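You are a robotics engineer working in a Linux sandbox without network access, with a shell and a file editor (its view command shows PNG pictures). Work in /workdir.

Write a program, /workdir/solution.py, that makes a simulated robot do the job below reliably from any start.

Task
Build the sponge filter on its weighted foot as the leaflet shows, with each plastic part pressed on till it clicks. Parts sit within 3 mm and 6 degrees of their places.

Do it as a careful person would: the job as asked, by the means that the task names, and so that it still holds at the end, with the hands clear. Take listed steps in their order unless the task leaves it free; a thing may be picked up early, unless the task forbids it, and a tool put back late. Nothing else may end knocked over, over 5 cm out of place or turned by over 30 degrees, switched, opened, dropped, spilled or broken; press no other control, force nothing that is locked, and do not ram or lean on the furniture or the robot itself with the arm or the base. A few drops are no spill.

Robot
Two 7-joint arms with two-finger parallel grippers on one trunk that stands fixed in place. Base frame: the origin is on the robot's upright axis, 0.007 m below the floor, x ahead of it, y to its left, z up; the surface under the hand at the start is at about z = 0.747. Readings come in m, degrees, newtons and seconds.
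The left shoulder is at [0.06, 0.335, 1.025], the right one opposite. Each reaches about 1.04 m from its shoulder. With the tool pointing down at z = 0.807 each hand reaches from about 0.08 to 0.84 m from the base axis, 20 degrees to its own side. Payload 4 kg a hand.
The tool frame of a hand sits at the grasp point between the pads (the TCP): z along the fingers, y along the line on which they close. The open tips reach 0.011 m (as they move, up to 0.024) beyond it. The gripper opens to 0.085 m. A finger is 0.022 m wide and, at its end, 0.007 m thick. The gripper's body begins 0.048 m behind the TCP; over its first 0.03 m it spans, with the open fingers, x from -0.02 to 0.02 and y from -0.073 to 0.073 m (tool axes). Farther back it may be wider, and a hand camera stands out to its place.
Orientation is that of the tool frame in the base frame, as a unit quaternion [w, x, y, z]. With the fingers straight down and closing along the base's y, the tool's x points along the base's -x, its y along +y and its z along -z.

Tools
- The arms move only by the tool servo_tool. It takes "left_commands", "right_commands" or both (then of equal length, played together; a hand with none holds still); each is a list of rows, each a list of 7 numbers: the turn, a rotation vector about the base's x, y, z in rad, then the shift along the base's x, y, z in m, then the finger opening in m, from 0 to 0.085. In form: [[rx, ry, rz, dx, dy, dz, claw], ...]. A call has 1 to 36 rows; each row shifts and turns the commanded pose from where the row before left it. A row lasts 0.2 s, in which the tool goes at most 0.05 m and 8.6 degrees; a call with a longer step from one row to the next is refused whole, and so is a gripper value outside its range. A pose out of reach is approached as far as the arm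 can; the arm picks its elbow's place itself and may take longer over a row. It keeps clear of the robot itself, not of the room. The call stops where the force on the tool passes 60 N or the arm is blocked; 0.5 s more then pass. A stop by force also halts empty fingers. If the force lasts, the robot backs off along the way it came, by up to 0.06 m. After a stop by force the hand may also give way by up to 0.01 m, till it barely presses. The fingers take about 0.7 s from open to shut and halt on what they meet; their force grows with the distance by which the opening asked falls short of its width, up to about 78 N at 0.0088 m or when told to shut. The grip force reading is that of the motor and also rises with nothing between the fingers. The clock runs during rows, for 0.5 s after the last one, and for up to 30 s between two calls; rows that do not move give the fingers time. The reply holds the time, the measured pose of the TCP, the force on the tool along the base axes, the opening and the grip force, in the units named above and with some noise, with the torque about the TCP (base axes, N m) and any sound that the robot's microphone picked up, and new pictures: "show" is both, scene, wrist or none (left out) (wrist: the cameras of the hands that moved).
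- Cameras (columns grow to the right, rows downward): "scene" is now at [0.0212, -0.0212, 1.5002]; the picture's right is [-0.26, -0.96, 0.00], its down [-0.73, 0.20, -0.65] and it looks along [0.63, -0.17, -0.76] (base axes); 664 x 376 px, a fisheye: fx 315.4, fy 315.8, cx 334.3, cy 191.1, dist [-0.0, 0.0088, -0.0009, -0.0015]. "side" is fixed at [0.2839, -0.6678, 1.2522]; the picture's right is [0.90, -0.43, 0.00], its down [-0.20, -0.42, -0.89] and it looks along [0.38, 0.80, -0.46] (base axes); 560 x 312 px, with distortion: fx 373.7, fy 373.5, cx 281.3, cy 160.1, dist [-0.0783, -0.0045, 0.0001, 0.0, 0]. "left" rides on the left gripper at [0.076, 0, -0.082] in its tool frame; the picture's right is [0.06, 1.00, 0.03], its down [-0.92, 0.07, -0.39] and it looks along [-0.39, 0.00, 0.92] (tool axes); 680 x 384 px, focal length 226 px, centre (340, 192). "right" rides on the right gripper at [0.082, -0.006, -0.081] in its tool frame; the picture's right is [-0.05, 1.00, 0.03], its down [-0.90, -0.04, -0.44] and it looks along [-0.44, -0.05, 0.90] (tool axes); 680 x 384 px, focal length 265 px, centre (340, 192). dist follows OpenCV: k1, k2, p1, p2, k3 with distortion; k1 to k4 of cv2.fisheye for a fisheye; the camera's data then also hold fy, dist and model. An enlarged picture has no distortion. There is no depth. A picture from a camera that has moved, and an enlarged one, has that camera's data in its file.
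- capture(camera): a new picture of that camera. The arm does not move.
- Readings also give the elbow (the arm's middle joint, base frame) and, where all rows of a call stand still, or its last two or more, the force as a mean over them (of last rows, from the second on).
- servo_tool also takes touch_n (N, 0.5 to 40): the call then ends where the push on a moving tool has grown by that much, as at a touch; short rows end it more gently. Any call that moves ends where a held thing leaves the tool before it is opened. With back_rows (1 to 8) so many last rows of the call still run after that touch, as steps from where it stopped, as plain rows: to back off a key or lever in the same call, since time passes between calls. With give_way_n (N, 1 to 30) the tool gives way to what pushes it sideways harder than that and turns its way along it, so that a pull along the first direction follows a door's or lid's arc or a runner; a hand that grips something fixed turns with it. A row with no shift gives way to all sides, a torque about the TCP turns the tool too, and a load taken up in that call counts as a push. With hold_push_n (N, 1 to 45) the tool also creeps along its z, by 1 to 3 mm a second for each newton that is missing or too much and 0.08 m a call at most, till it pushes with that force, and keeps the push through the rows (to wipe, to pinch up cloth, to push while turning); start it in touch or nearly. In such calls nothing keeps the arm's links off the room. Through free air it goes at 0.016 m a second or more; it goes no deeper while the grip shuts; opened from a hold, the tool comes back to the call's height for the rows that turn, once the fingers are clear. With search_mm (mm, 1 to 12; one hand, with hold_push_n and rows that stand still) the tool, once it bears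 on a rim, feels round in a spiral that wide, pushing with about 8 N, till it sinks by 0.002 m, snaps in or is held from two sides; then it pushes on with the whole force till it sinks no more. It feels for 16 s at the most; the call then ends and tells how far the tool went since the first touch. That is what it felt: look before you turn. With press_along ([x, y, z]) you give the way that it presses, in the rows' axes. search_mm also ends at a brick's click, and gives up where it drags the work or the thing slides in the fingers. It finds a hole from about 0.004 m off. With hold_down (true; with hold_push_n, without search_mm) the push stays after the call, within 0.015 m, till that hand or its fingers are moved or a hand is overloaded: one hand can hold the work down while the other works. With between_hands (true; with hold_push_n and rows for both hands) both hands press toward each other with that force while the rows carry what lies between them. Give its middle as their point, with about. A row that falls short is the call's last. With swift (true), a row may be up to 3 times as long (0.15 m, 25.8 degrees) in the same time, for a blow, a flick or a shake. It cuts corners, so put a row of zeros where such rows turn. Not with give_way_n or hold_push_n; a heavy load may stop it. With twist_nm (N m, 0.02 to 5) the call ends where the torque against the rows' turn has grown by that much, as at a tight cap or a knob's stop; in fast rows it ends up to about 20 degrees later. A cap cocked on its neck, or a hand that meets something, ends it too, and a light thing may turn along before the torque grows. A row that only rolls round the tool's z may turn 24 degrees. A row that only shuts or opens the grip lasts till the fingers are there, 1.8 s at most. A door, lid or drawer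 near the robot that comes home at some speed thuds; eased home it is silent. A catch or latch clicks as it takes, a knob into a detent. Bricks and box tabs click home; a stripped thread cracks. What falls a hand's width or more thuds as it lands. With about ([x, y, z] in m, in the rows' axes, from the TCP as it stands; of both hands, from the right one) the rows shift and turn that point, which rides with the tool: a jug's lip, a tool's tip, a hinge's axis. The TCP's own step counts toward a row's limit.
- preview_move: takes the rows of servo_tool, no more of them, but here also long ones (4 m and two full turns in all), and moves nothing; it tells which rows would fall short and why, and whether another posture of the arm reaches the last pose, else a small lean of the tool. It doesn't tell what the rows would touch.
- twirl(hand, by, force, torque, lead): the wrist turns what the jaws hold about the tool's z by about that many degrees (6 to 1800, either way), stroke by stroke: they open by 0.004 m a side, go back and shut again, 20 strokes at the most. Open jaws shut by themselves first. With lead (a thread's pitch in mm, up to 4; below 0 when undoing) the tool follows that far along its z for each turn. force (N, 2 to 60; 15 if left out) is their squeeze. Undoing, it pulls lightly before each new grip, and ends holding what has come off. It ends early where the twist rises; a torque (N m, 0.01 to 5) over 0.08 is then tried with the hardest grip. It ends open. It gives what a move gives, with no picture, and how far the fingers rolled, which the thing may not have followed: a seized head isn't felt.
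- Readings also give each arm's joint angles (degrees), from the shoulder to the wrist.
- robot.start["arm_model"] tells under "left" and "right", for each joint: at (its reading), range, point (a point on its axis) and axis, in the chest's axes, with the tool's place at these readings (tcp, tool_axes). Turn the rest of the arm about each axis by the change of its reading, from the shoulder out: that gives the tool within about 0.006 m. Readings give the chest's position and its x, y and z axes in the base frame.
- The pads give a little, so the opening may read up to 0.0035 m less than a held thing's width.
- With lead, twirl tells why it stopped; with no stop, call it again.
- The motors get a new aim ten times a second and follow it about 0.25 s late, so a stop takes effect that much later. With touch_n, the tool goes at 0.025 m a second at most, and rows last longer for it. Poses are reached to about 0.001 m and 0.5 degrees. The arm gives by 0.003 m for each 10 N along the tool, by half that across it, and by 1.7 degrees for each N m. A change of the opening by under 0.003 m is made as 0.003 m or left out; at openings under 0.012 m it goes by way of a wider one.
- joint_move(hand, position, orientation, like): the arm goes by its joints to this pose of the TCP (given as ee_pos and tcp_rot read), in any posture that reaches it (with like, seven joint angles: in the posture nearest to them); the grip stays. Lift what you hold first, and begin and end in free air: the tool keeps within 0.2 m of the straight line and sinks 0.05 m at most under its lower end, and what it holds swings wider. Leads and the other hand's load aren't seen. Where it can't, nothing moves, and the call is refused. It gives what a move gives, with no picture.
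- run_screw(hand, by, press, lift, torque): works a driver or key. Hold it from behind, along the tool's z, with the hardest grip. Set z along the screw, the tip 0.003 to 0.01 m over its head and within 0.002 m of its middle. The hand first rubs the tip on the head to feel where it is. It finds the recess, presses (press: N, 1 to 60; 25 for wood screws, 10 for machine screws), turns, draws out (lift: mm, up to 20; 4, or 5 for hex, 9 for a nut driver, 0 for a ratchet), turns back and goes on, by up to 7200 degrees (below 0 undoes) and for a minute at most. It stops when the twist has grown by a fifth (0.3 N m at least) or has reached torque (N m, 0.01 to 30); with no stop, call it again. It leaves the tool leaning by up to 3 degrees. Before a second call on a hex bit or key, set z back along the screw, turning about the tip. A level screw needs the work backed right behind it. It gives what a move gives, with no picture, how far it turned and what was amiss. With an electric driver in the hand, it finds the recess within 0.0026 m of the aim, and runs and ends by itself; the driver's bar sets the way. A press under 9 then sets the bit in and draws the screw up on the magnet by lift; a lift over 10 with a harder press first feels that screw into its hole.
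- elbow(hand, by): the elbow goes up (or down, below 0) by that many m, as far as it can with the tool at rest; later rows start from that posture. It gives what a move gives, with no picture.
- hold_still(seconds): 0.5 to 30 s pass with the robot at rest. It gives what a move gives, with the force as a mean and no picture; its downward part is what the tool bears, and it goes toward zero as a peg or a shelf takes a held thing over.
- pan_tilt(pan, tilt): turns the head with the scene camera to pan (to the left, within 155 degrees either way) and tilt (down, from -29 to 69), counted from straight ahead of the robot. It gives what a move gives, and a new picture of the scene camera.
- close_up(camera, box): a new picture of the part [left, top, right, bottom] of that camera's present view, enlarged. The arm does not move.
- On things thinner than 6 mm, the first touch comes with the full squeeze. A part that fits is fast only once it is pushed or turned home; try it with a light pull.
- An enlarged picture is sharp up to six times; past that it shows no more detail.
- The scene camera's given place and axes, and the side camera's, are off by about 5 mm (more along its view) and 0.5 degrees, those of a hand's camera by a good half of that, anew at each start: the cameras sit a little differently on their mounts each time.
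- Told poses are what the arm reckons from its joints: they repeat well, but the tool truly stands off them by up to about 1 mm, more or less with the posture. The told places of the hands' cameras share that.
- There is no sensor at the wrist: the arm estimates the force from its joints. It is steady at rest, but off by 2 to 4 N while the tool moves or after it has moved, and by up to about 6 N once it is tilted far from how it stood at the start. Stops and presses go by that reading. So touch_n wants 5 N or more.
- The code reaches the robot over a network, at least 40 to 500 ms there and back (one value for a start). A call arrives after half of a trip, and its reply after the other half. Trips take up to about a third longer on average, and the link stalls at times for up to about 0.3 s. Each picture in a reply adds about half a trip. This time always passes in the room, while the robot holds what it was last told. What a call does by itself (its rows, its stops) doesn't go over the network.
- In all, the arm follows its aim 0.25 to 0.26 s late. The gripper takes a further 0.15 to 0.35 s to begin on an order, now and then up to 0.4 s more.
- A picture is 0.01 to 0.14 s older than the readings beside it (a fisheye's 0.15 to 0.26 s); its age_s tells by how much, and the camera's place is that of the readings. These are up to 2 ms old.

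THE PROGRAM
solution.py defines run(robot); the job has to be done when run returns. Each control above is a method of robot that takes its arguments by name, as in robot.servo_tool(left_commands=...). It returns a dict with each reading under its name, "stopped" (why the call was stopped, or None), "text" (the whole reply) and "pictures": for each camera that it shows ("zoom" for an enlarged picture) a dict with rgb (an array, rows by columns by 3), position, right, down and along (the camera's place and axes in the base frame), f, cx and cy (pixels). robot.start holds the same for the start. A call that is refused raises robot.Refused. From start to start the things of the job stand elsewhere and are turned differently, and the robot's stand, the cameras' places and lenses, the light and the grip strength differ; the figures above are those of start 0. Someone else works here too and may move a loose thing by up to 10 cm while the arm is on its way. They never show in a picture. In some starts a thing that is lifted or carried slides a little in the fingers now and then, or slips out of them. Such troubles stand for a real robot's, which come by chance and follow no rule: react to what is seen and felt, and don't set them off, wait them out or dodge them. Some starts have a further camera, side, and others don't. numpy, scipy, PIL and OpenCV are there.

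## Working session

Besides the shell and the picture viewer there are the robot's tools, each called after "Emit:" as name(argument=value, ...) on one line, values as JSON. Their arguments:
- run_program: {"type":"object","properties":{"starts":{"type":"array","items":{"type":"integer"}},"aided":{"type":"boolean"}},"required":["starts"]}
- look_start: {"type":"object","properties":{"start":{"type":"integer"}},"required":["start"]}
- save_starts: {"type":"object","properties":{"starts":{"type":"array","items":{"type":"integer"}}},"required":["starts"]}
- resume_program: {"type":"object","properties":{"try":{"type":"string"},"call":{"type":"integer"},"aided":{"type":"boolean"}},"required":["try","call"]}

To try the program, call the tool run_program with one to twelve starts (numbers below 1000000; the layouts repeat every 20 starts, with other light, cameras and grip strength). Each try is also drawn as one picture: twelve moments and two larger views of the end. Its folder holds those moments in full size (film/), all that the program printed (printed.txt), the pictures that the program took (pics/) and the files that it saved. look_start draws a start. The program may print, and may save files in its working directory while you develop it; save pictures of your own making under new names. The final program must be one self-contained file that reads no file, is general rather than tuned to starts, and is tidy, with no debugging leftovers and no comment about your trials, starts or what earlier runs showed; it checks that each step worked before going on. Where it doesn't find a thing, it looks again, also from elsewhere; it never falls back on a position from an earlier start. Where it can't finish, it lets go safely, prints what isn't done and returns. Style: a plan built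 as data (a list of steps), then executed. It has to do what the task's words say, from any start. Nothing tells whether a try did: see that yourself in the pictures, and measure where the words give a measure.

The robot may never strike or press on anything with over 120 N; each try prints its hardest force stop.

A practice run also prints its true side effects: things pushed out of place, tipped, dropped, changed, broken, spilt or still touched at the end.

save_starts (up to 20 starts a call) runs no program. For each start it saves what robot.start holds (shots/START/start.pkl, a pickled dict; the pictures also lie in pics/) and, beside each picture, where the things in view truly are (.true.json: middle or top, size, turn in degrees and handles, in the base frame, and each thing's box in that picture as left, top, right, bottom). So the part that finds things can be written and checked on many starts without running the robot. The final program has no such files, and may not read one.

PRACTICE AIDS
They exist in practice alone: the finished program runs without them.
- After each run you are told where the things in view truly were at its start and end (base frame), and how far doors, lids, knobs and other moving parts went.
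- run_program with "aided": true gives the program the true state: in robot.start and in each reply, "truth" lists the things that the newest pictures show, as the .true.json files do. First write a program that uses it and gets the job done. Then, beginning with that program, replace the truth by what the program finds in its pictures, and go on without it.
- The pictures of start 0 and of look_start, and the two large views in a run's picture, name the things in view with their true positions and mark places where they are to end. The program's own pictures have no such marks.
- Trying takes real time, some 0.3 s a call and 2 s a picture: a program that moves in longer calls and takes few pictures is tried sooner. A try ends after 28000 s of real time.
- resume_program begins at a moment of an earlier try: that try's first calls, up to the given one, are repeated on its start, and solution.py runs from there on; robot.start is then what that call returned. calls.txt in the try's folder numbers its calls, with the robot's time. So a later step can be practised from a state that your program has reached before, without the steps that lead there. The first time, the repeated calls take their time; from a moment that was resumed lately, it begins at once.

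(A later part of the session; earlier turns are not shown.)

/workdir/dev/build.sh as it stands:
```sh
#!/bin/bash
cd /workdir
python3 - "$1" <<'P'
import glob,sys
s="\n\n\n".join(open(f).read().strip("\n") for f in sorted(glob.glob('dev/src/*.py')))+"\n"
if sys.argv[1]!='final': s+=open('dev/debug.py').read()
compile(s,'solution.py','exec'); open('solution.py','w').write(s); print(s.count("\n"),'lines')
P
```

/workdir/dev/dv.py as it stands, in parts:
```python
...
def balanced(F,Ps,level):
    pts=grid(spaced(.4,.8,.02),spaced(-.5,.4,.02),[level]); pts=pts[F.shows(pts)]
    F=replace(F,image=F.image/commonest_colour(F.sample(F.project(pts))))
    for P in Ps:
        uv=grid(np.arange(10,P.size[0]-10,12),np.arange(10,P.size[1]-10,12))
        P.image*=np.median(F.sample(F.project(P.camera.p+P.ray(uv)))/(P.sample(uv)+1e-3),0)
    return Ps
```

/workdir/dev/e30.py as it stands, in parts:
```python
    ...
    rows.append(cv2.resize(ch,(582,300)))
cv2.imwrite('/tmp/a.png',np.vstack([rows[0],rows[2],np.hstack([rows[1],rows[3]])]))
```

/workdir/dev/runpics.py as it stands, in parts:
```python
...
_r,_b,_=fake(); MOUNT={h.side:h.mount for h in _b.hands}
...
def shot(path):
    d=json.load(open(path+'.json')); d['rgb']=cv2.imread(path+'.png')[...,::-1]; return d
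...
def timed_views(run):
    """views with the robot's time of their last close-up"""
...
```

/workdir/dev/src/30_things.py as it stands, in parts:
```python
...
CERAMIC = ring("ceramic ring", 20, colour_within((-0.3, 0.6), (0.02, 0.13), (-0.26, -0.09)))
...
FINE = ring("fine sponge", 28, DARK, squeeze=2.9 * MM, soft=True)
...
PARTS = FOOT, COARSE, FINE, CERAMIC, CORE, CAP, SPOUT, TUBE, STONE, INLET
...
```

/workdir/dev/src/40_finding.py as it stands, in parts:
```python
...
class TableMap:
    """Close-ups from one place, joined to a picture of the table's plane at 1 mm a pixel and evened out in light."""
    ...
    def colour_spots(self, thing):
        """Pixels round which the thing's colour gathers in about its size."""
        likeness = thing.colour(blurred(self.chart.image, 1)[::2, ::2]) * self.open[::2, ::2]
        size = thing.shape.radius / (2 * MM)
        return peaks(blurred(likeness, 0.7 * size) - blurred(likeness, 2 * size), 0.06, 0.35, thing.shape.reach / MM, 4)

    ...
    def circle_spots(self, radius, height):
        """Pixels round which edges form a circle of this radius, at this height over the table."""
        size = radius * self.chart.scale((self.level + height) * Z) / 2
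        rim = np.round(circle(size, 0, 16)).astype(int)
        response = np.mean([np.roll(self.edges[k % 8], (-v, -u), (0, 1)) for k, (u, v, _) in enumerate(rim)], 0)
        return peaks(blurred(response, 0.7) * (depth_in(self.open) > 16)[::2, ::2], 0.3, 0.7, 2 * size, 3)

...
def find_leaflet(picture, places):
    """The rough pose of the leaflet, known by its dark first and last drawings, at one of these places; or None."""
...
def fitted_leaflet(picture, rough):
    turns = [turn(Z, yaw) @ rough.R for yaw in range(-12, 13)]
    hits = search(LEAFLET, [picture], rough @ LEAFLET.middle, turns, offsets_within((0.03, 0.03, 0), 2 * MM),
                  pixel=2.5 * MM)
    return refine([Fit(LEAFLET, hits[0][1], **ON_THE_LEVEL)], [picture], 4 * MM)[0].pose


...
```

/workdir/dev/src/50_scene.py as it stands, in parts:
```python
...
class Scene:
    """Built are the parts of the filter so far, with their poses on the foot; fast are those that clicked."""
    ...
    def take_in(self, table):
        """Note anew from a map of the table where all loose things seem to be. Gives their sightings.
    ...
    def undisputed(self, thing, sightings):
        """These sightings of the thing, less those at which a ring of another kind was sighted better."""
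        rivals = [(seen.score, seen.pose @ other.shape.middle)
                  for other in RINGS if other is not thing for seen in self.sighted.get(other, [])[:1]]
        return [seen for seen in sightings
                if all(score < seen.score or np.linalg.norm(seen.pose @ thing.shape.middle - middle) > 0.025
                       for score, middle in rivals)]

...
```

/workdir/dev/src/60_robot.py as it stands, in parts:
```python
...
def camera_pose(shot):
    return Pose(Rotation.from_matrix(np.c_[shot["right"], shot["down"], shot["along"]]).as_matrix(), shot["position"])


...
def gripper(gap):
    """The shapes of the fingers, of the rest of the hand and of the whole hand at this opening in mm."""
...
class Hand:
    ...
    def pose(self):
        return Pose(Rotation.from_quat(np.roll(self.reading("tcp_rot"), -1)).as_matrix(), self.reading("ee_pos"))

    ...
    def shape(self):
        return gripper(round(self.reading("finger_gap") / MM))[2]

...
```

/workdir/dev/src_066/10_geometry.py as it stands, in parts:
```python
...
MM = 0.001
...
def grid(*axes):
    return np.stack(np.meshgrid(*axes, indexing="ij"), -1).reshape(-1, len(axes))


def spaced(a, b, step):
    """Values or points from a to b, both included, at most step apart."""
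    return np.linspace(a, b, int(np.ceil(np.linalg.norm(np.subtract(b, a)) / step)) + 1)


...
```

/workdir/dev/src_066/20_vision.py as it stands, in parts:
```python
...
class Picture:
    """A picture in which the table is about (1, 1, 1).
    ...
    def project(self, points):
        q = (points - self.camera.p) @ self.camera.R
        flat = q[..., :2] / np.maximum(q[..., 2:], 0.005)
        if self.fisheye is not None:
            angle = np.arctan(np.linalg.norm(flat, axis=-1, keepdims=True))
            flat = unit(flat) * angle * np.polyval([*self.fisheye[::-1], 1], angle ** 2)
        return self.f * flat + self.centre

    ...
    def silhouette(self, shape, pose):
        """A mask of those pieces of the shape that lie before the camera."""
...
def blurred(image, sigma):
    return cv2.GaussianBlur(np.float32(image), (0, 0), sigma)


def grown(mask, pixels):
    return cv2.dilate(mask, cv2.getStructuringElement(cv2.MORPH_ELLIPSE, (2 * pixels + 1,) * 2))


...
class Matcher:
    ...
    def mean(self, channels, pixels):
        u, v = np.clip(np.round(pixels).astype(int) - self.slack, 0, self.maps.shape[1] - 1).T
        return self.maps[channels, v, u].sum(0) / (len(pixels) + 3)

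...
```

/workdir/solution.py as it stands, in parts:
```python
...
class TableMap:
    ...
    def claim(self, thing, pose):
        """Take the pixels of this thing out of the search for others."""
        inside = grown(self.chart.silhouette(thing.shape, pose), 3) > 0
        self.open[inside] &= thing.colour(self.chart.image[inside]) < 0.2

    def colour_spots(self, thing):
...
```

```bash
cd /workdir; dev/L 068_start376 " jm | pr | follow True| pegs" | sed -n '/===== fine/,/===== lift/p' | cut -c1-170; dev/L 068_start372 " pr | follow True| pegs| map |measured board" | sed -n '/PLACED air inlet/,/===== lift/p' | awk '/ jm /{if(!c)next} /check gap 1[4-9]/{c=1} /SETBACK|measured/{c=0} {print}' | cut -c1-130
```

```text
 309.1 ===== fine sponge edge 0.3
 318.4 map spon:.97/.96 spon:1.20/.57 ring:.86/.44 core:1.21/1.01 cap:.90/.46 spou:1.06/.83 tube:.96/.41 ston:1.16/.41 inle:.84/.59 boar:.96/.92 boar:.92/.73 5.5s d022
 318.4 map spon:.97/.96 spon:1.21/.58 ring:.87/.44 core:1.21/.99 cap:.91/.43 spou:1.05/.83 tube:.96/.42 ston:1.16/.42 inle:.84/.60 boar:.95/.92 boar:.92/.92 5.5s d023
 351.7 measured fine sponge 0.87 err[0. -0. 1.2] tilt 0.1/0 0.6s d024
 351.7 measured board 0.75 err[-0.2 0.2 0.7] tilt 0.0/0 1.6s d025
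 351.7 measured ceramic ring 0.72 err[0.6 0.1 0.7] tilt 0.3/0 2.0s 
 351.7 GRASP fine sponge left cost 2.0 w 57/71 in tool [17.7 -0. 22.8] pick tilt 45 roll -0 place tilt 45 hd -54 2.5s 26
 369.0 again 0.84 [0.5 -1.2 -1.] err[0.5 -1.2 0.2] tilt 0.1/0 d027
 373.8 again 0.72 [0.1 -0.2 0.1] err[0.7 -1.4 0.3] tilt 0.1/0 d028
 382.4 check gap 54.3 of 57.0 asked 53.7 F 1
 394.7 PLACED fine sponge edge [235.1 319.1 731.2]
 399.8 map spon:.97/.96 spon:.57/.54 ring:.44/.44 core:1.21/1.02 cap:.91/.43 spou:1.04/.83 tube:.96/.41 ston:1.16/.33 inle:.83/.59 boar:1.02/.92 boar:.92/.91 6.1s d029
 427.9 measured fine sponge 0.51 err[357.8 0.3 2.4] tilt 0.1/0 3.4s d030
 436.1 measured fine sponge 0.53 err[358.1 0.3 2.3] tilt 0.3/0 4.9s d031
 436.1 measured board 0.80 err[0.4 -0. 0.7] tilt 0.0/0 1.3s d032
 436.1 measured coarse sponge 0.84 err[0.5 0.2 0.4] tilt 9.6/10 1.0s 
 436.1 GRASP fine sponge right cost 2.3 w 57/71 in tool [-24.5 -0. 19.5] pick tilt 65 roll 0 place tilt 65 hd 45 1.2s 33
 457.3 again 0.53 [-1.2 -0. 0.7] err[356.9 0.3 2.] tilt 0.3/0 d034
 461.5 again 0.57 [0.2 -0.1 0.3] err[357.1 0.2 2.3] tilt 0.2/0 d035
 486.9 check gap 56.8 of 57.0 asked 44.4 F 40
 490.6 check gap 56.8 of 57.0 asked 0.0 F 40
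 500.6 ===== lift tube edge -0.05
 159.2 PLACED air inlet edge [262. -199.1 746.7]
 187.0 measured air inlet 0.27 NONE 4.4s d012
 215.0 SETBACK the right hand finds no clear way
 228.2 measured air inlet 0.70 err[-0.2 0.8 -0.4] tilt 90.3/90 2.9s d014
 228.2 GRASP air inlet left cost 4.0 w 16/30 in tool [-3. 0. 18.] pick tilt 0 roll 0 place tilt 90 hd -50 0.3s 15
 247.2 again 0.72 [0.2 -0.6 -0.2] err[0.1 0.2 -0.5] tilt 90.5/90 d016
 250.8 again 0.75 [-0.1 -0.1 0.4] err[-0. 0. -0.1] tilt 90.0/90 d017
 255.9 check gap 16.1 of 16.0 asked 9.0 F 40
 258.6 ! joint_move stopped (left hand): the held thing left the tool; the comma heard None
 258.6 jm left [370. -151. 876.] [51. 33. -9. 103. 16. 22. 7.] 
 258.6 check gap 1.6 of 16.0 asked 9.0 F 0
 258.6 SETBACK the air inlet is not in the fingers
 293.3 measured air inlet 0.59 err[-0.4 0.3 0.] tilt 0.2/0 4.0s d019
 304.4 measured air inlet 0.59 err[-0.3 0.3 -0.] tilt 0.2/0 6.1s d020
 304.4 measured outlet spout 0.71 err[-4.6 4.6 -0.2] tilt 89.7/90 7.5s 
 304.4 GRASP air inlet left cost 4.5 w 16/30 in tool [-15.4 -0. 17.2] pick tilt 65 roll -0 place tilt 65 hd -45 0.4s 22
 335.4 again 0.64 [-0.1 0.1 -0.] err[-0.4 0.3 0.7] tilt 0.1/0 d023
 339.5 again 0.67 [-0. -0.3 0.1] err[-0.4 0.1 0.8] tilt 0.3/0 d024
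 344.6 check gap 15.6 of 16.0 asked 9.0 F 40
 349.8 jm left [697. -21. 1109.] [19. 27. 0. 93. 83. -24. -71.] 
 349.8 check gap 15.6 of 16.0 asked 9.0 F 40
 354.5 ! joint_move stopped (left hand): the held thing left the tool; the comma heard None
 354.5 jm left [515. -93. 799.] [33. 58. 0. 123. 23. -66. 0.] 
 354.5 check gap 8.4 of 16.0 asked 9.0 F 0
 354.5 SETBACK the air inlet is not in the fingers
 393.0 measured air inlet 0.68 err[-0.2 0.4 -0.6] tilt 89.8/90 3.0s d026
 393.0 measured outlet spout 0.70 err[-5.2 4.3 0.7] tilt 89.7/90 8.4s 
 393.0 GRASP air inlet right cost 4.1 w 16/30 in tool [-11. -0. 18.] pick tilt 0 roll 0 place tilt 90 hd 50 0.3s 28
 416.8 again 0.69 [-0.1 -0.2 0.1] err[-0.2 0.3 -0.1] tilt 89.8/90 d029
 420.4 again 0.72 [0. -0.2 0.3] err[-0.2 0. 0.2] tilt 89.6/90 d030
 425.7 check gap 15.6 of 16.0 asked 9.0 F 40
 429.5 jm right [753. -139. 903.] [11. 41. -3. 97. 27. -9. -51.] 
 433.2 jm right [692. -41. 1099.] [7. 38. 0. 108. 49. -66. -25.] 
 433.2 check gap 15.6 of 16.0 asked 9.0 F 40
 437.8 jm right [722. -82. 901.] [11. 41. -8. 99. 31. -9. 32.] 
 441.8 jm right [521. -102. 804.] [17. 44. -14. 90. 13. 47. 89.] 
 448.2 ===== lift tube leaflet 0.15
```

```bash
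cd /workdir && cat > dev/e34.py <<'E'
"""share of own colour in each claim (first survey of each run; plus all surveys of 068_start376)"""
exec(open('/workdir/dev/runpics.py').read())
def mk(s): return Picture(np.float32(s['rgb'])/150,camera_pose(s),s['f'],np.array([s['cx'],s['cy']])-.5,fisheye=s['dist'] if s.get('model')=='fisheye' else None,doubt=.0007,screens=tuple((gripper(85)[2],h.rest) for h in _b.hands))
_claim=TableMap.claim; SH={}
def claim(s,thing,pose):
    inside=grown(s.chart.silhouette(thing.shape,pose),3)>0; SH[thing]=(thing.colour(s.chart.image[inside])>.2).mean(); _claim(s,thing,pose)
TableMap.claim=claim
jobs=[(r,0) for r in sorted(glob.glob('runs/06[56]_*'))]+[('runs/068_start376',399.8)]
for run,when in jobs[int(sys.argv[1])::2]:
    V,ts,_=timed_views(run); level=.74 if not when else .731
    S=[(v,t) for v,t in zip(V,ts) if v[1]=='scene']
    lv=[v for v,t in S if len(v[3])==2][0]; v=min([(abs(t-when),v) for v,t in S if len(v[3])==3])[1]
    Ps=balanced(mk(shot(lv[2])),[mk(shot(z)) for z in lv[3]],level)
    sc=Scene(); sc.level=level; sc.leaflet=fitted_leaflet(Ps[1],find_leaflet(Ps[0],grid(spaced(0.6, 1.05, 0.008), spaced(-0.45, 0.45, 0.008), [level])))
    R=sc.take_in(TableMap(balanced(mk(shot(v[2])),[mk(shot(z)) for z in v[3]],level),level))
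    print(run[5:],*('%s %d/%d%s'%(p.name.split()[0][:4],100*R[p][0].score,100*SH[p],'' if sc.undisputed(p,R[p][:1]) else '!') for p in PARTS if R[p]))
E
dev/both dev/e34.py
```

```text
065_start403 weig 76/100 coar 115/81 fine 125/81 cera 103/77 slot 121/63 spon 102/72 outl 104/75 lift 87/71 air 110/47 air 85/54
066_start368 weig 87/96 coar 109/78 fine 107/83 cera 47/19 slot 110/64 spon 83/46 outl 68/61 lift 71/53 air 104/45 air 93/50
066_start372 weig 63/99 coar 120/82 fine 108/88 cera 110/77 slot 121/64 spon 100/69 outl 97/82 lift 95/69 air 110/49 air 79/41
066_start374 weig 98/94 coar 99/74 fine 121/78 cera 75/80 slot 115/62 spon 88/46 outl 93/50 lift 95/66 air 100/42 air 99/57
066_start376 weig 99/95 coar 96/78 fine 121/83 cera 89/68 slot 117/63 spon 90/55 outl 102/81 lift 94/67 air 116/49 air 93/45
066_start378 weig 90/98 coar 116/80 fine 124/82 cera 96/71 slot 117/64 spon 100/67 outl 67/79 lift 91/66 air 105/50 air 85/49
066_start380 weig 94/97 coar 119/81 fine 123/83 cera 110/77 slot 119/62 spon 108/74 outl 76/81 lift 95/75 air 114/48 air 83/54
068_start376 weig 97/96 coar 96/80 fine 57/0 cera 44/0 slot 124/64 spon 91/59 outl 104/80 lift 96/68 air 116/49 air 84/43
065_start404 weig 82/96 coar 112/77 fine 90/90 cera 56/58 slot 116/61 spon 105/68 outl 91/72 lift 94/62 air 107/50 air 103/48
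066_start371 weig 88/98 coar 114/80 fine 91/86 cera 112/71 slot 130/63 spon 112/75 outl 66/60 lift 110/74 air 116/50 air 94/66
066_start373 weig 95/92 coar 115/74 fine 92/88 cera 78/81 slot 112/60 spon 86/44 outl 86/64 lift 56/32 air 87/37 air 74/38
066_start375 weig 94/99 coar 124/79 fine 123/82 cera 121/73 slot 130/62 spon 93/57 outl 108/72 lift 96/69 air 106/46 air 104/54
066_start377 weig 95/97 coar 121/80 fine 123/76 cera 107/75 slot 107/62 spon 96/70 outl 97/71 lift 96/71 air 114/49 air 94/55
066_start379 weig 102/94 coar 121/78 fine 104/94 cera 103/72 slot 113/57 spon 83/41 outl 83/75 lift 97/71 air 111/48 air 95/49
066_start381 weig 73/98 coar 92/74 fine 105/76 cera 85/54 slot 115/62 spon 98/68 outl 79/60 lift 88/71 air 102/42 air 91/55
```

```bash
cd /workdir && cat > dev/e35.py <<'E'
src=open('/workdir/dev/e34.py').read()
exec(src[:src.index("jobs=")])
_s=TableMap.sightings
def sightings(s,thing):
    r=_s(s,thing)
    if thing in (FINE,CERAMIC):
        px=s.chart.project(np.array([.59,.319,.755])); u,v=px.astype(int)
        print(thing.name,'true px',px/2,'closed px near',(~s.open[v-30:v+30,u-30:u+30]).sum(),'\n colour',s.colour_spots(thing),'\n circles',[s.circle_spots(r_*MM,thing.shape.height) for r_ in thing.circles],'\n',[(round(x.score,2),(x.pose.p[:2]*1000).round()) for x in r[:3]])
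        if thing is CERAMIC:
            ch=(255*np.clip(s.chart.image*.6,0,1)**.7).astype('uint8')[...,::-1]; lk=np.uint8(255*thing.colour(blurred(s.chart.image,1))*s.open)
            cv2.imwrite('/tmp/a.png',cv2.resize(np.hstack([ch,np.dstack([lk]*3)]),None,fx=.42,fy=.42,interpolation=cv2.INTER_AREA))
    return r
TableMap.sightings=sightings
jobs=[('runs/068_start376',399.8)]; sys.argv[1:]=['0']
exec(src[src.index("for run,when in jobs"):])
E
OMP_NUM_THREADS=1 python3 dev/e35.py
```

```text
fine sponge true px [235.4 246. ] closed px near 0 
 colour [array([137.7,  81.9]), array([788.1,  71.8]), array([482. , 241.6]), array([164.7, 117.5])] 
 circles [[array([235.4, 244.8]), array([481.9, 240.8]), array([527.7, 149.5])], [array([235.9, 245.1]), array([423. ,  84.6]), array([484.5, 248.6])]] 
 [(np.float32(0.58), array([586., 316.])), (np.float32(0.54), array([ 604., -168.])), (np.float32(0.43), array([834., 436.]))]
ceramic ring true px [235.4 246. ] closed px near 3 
 colour [array([431.8, 227.6]), array([468. , 204.2]), array([759.7, 105.9]), array([752.9,  69.9])] 
 circles [[array([481.9, 240.8]), array([527.7, 149.5]), array([577.8, 157.5])], [array([423. ,  84.6]), array([484.5, 248.6]), array([486.4, 235.9])]] 
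 [(np.float32(0.44), array([876., -54.])), (np.float32(0.44), array([614., -50.])), (np.float32(0.38), array([ 662., -129.]))]
068_start376 weig 97/96 coar 96/80 fine 57/0 cera 44/0 slot 124/64 spon 91/59 outl 104/80 lift 96/68 air 116/49 air 84/43
```

View /tmp/a.png

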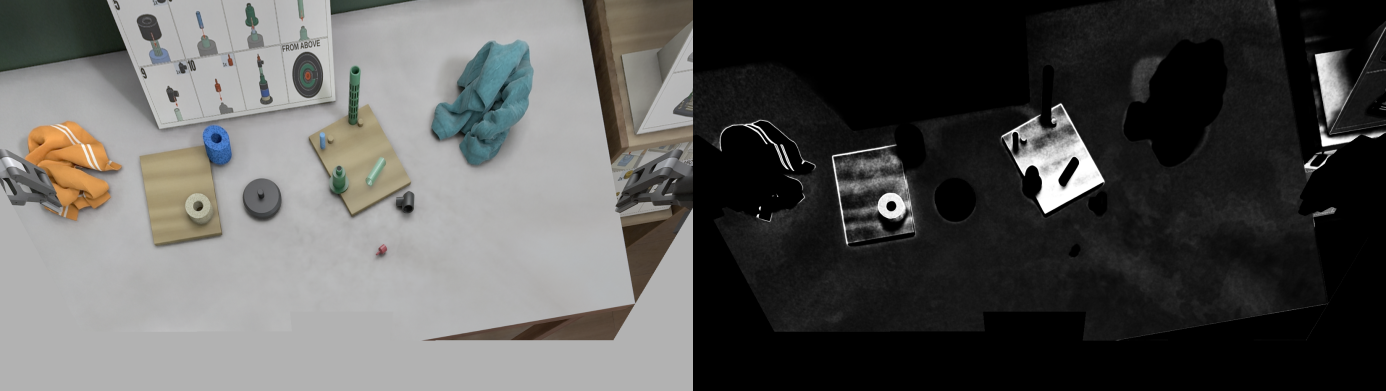

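```bash
cd /workdir && python3 - <<'E'
import sys; sys.path.insert(0,'/workdir/dev'); from ed import *
sub(40,'''        """Take the pixels of this thing out of the search for others."""
        inside = grown(self.chart.silhouette(thing.shape, pose), 3) > 0
        self.open[inside] &= thing.colour(self.chart.image[inside]) < 0.2
''','''        """Take the pixels of this thing, if its colour is really there, out of the search for others."""
        inside = grown(self.chart.silhouette(thing.shape, pose), 3) > 0
        own = thing.colour(self.chart.image[inside]) > 0.2
        if own.sum() > 0.15 * len(own):
            self.open[inside] &= ~own
''')
E
dev/both dev/e34.py | cut -c1-100; dev/build.sh final && python3 dev/unused.py; cp solution.py dev/final_069.py; cp -r dev/src dev/src_069; diff dev/final_066.py solution.py
```

```text
065_start403 weig 76/100 coar 115/81 fine 125/81 cera 103/77 slot 121/63 spon 102/72 outl 104/75 lif
066_start368 weig 87/96 coar 109/78 fine 107/83 cera 47/19 slot 110/64 spon 83/46 outl 68/61 lift 71
066_start372 weig 63/99 coar 120/82 fine 108/88 cera 110/77 slot 121/64 spon 100/69 outl 97/82 lift 
066_start374 weig 98/94 coar 99/74 fine 121/78 cera 75/80 slot 115/62 spon 88/46 outl 93/50 lift 95/
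066_start376 weig 99/95 coar 96/78 fine 121/83 cera 89/68 slot 117/63 spon 90/55 outl 102/81 lift 94
066_start378 weig 90/98 coar 116/80 fine 124/82 cera 96/71 slot 117/64 spon 100/67 outl 67/79 lift 9
066_start380 weig 94/97 coar 119/81 fine 123/83 cera 110/77 slot 119/62 spon 108/74 outl 76/81 lift 
068_start376 weig 97/96 coar 96/80 fine 57/0! cera 86/68 slot 124/64 spon 91/59 outl 104/80 lift 96/
065_start404 weig 82/96 coar 112/77 fine 90/90 cera 56/58 slot 116/61 spon 105/68 outl 91/72 lift 94
066_start371 weig 88/98 coar 114/80 fine 91/86 cera 112/71 slot 130/63 spon 112/75 outl 66/60 lift 1
066_start373 weig 95/92 coar 115/74 fine 92/88 cera 78/81 slot 112/60 spon 86/44 outl 86/64 lift 56/
066_start375 weig 94/99 coar 124/79 fine 123/82 cera 121/73 slot 130/62 spon 93/57 outl 108/72 lift 
066_start377 weig 95/97 coar 121/80 fine 123/76 cera 107/75 slot 107/62 spon 96/70 outl 97/71 lift 9
066_start379 weig 102/94 coar 121/78 fine 104/94 cera 103/72 slot 113/57 spon 83/41 outl 83/75 lift 
066_start381 weig 73/98 coar 92/74 fine 105/76 cera 85/54 slot 115/62 spon 98/68 outl 79/60 lift 88/
2230 lines
unused run 2215
unused local eye edges 174
2231 lines; over 120: 0 max 120
['        def is_open(a, b):', '        if is_open(0, 1):', '            shut = next((leg for leg in zip(chain, chain[1:]) if not is_open(*leg)), None)']
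604c604
< LEAFLET = Shape(Block((-210, 0, 0), (210, 3, 300)), grain=5 * MM)
---
> LEAFLET, UPPER_LEAFLET = (Shape(Block((-210, 0, low), (210, 3, 300)), grain=5 * MM) for low in (0, 45))
639c639
< WORK_AREA = (0.25, 1.1), (-0.85, 0.8)
---
> WORK_AREA = (0.17, 1.1), (-0.85, 0.8)
708c708
<         """Take the pixels of this thing out of the search for others."""
---
>         """Take the pixels of this thing, if its colour is really there, out of the search for others."""
710c710,712
<         self.open[inside] &= thing.colour(self.chart.image[inside]) < 0.2
---
>         own = thing.colour(self.chart.image[inside]) > 0.2
>         if own.sum() > 0.15 * len(own):
>             self.open[inside] &= ~own
746a749,753
>     def bare(self):
>         """A mask of the table where nothing is within 25 mm."""
>         plain = np.linalg.norm(tones(blurred(self.chart.image, 2)) / (0.5, 0.1, 0.1), axis=2) < 1
>         return depth_in(np.pad((plain & self.open)[:-1], ((0, 1), (0, 0)))) > 25
> 
748,750c755,760
<         """Points of the table with nothing round them."""
<         bare = np.linalg.norm(tones(blurred(self.chart.image, 2)) / (0.5, 0.1, 0.1), axis=2) < 1
<         return self.points[::20, ::20][depth_in(np.pad((bare & self.open)[:-1], ((0, 1), (0, 0))))[::20, ::20] > 25]
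---
>         return self.points[::20, ::20][self.bare()[::20, ::20]]
> 
>     def top(self):
>         """A mask of the table's top, with a rim for things that hang over its edge."""
>         outside, bare = np.ones(self.open.shape, np.uint8), cv2.findNonZero(np.uint8(self.bare()))
>         return self.open if bare is None else depth_in(cv2.fillConvexPoly(outside, cv2.convexHull(bare), 0)) < 45
888c898
<     CORNER, ROWS, COLUMNS = np.array([0.2, -1.0, 0]), 1000, 2000
---
>     CORNER, ROWS, COLUMNS = np.array([0.1, -1.0, 0]), 1100, 2000
938a949,951
>         """Where a part has rolled against the leaflet, the leaflet's lower edge is left to the sense of touch."""
>         against = any(self.leeway(pose @ thing.shape.middle) < ROOM_BEHIND_LEAFLET + 0.025
>                       for thing, pose in self.measured.items())
942c955,956
<                  if seen and thing is not without and thing not in self.measured] + [(LEAFLET, self.leaflet)]
---
>                  if seen and thing is not without and thing not in self.measured]
>         rough += [(UPPER_LEAFLET if against else LEAFLET, self.leaflet)]
947c961
<         """How far these points keep from where there may be walls."""
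---
>         """How far each of these points keeps from where there may be walls."""
950,951c964,965
<         beside, behind = np.array([self.leaflet.x, np.cross(Z, self.leaflet.x)]) @ (points - self.leaflet.p).T
<         return min(ROOM_BESIDE_LEAFLET - abs(beside).max(), ROOM_BEHIND_LEAFLET - behind.max())
---
>         beside, behind = ((points - self.leaflet.p) @ axis for axis in (self.leaflet.x, np.cross(Z, self.leaflet.x)))
>         return np.minimum(ROOM_BESIDE_LEAFLET - abs(beside), ROOM_BEHIND_LEAFLET - behind)
954c968,971
<         """Note anew from a map of the table where all loose things seem to be. Gives their sightings."""
---
>         """Note anew from a map of the table where all loose things seem to be. Gives their sightings.
> 
>         What shows beyond the table's edge and far from the walls is the floor, and is left out.
>         """
957a975
>         table.open &= table.top() | (self.leeway(table.points) < 0.15)
1163c1181,1182
<         if not 0.265 < span < upper + fore - 0.012 or (wrist[0] < 0.25 and abs(wrist[1]) < 0.3):
---
>         near_trunk = wrist[0] < 0.25 and wrist[1] * np.sign(self.shoulder[1]) < 0.3
>         if near_trunk or not 0.265 < span < upper + fore - 0.012:
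1365,1366c1384,1385
<         apart = others.query(cloud, distance_upper_bound=0.07)[0].min()
<         return np.array([relief.clearance(cloud, 0 * Z, 18)[0] - 0.012, apart - 0.022, self.scene.leeway(cloud)])
---
>         apart, leeway = others.query(cloud, distance_upper_bound=0.07)[0].min(), np.min(self.scene.leeway(cloud))
>         return np.array([relief.clearance(cloud, 0 * Z, 18)[0] - 0.012, apart - 0.022, leeway])
1679a1699
> FAR_STRIP, NEAR_STRIP = (0.4, 0.7, 1.0), (0.17, 0.4)
1746,1747c1766,1767
<     def survey(self):
<         """Note from the head where all things seem to be. Gives their sightings."""
---
>     def survey(self, strips=(FAR_STRIP,)):
>         """Note from the head where all things in these strips of the table seem to be. Gives their sightings."""
1749c1769
<         tiles = [view.close_up(grid((0.4, 0.7, 1.0), tile, [scene.level])) for tile in HEAD_TILES]
---
>         tiles = [view.close_up(grid(strip, tile, [scene.level])) for strip in strips for tile in HEAD_TILES]
1756c1776
<         """Sightings of the wanted thing: twice from the head, then from the hands."""
---
>         """Sightings of the wanted thing: from the head, again up to the table's near edge, then from the hands."""
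1758,1759c1778,1779
<         for count in (1, 3):
<             yield from scene.undisputed(wanted, self.survey()[wanted])[:count]
---
>         yield from scene.undisputed(wanted, self.survey()[wanted])[:1]
>         yield from scene.undisputed(wanted, self.survey((FAR_STRIP, NEAR_STRIP))[wanted])[:3]
```

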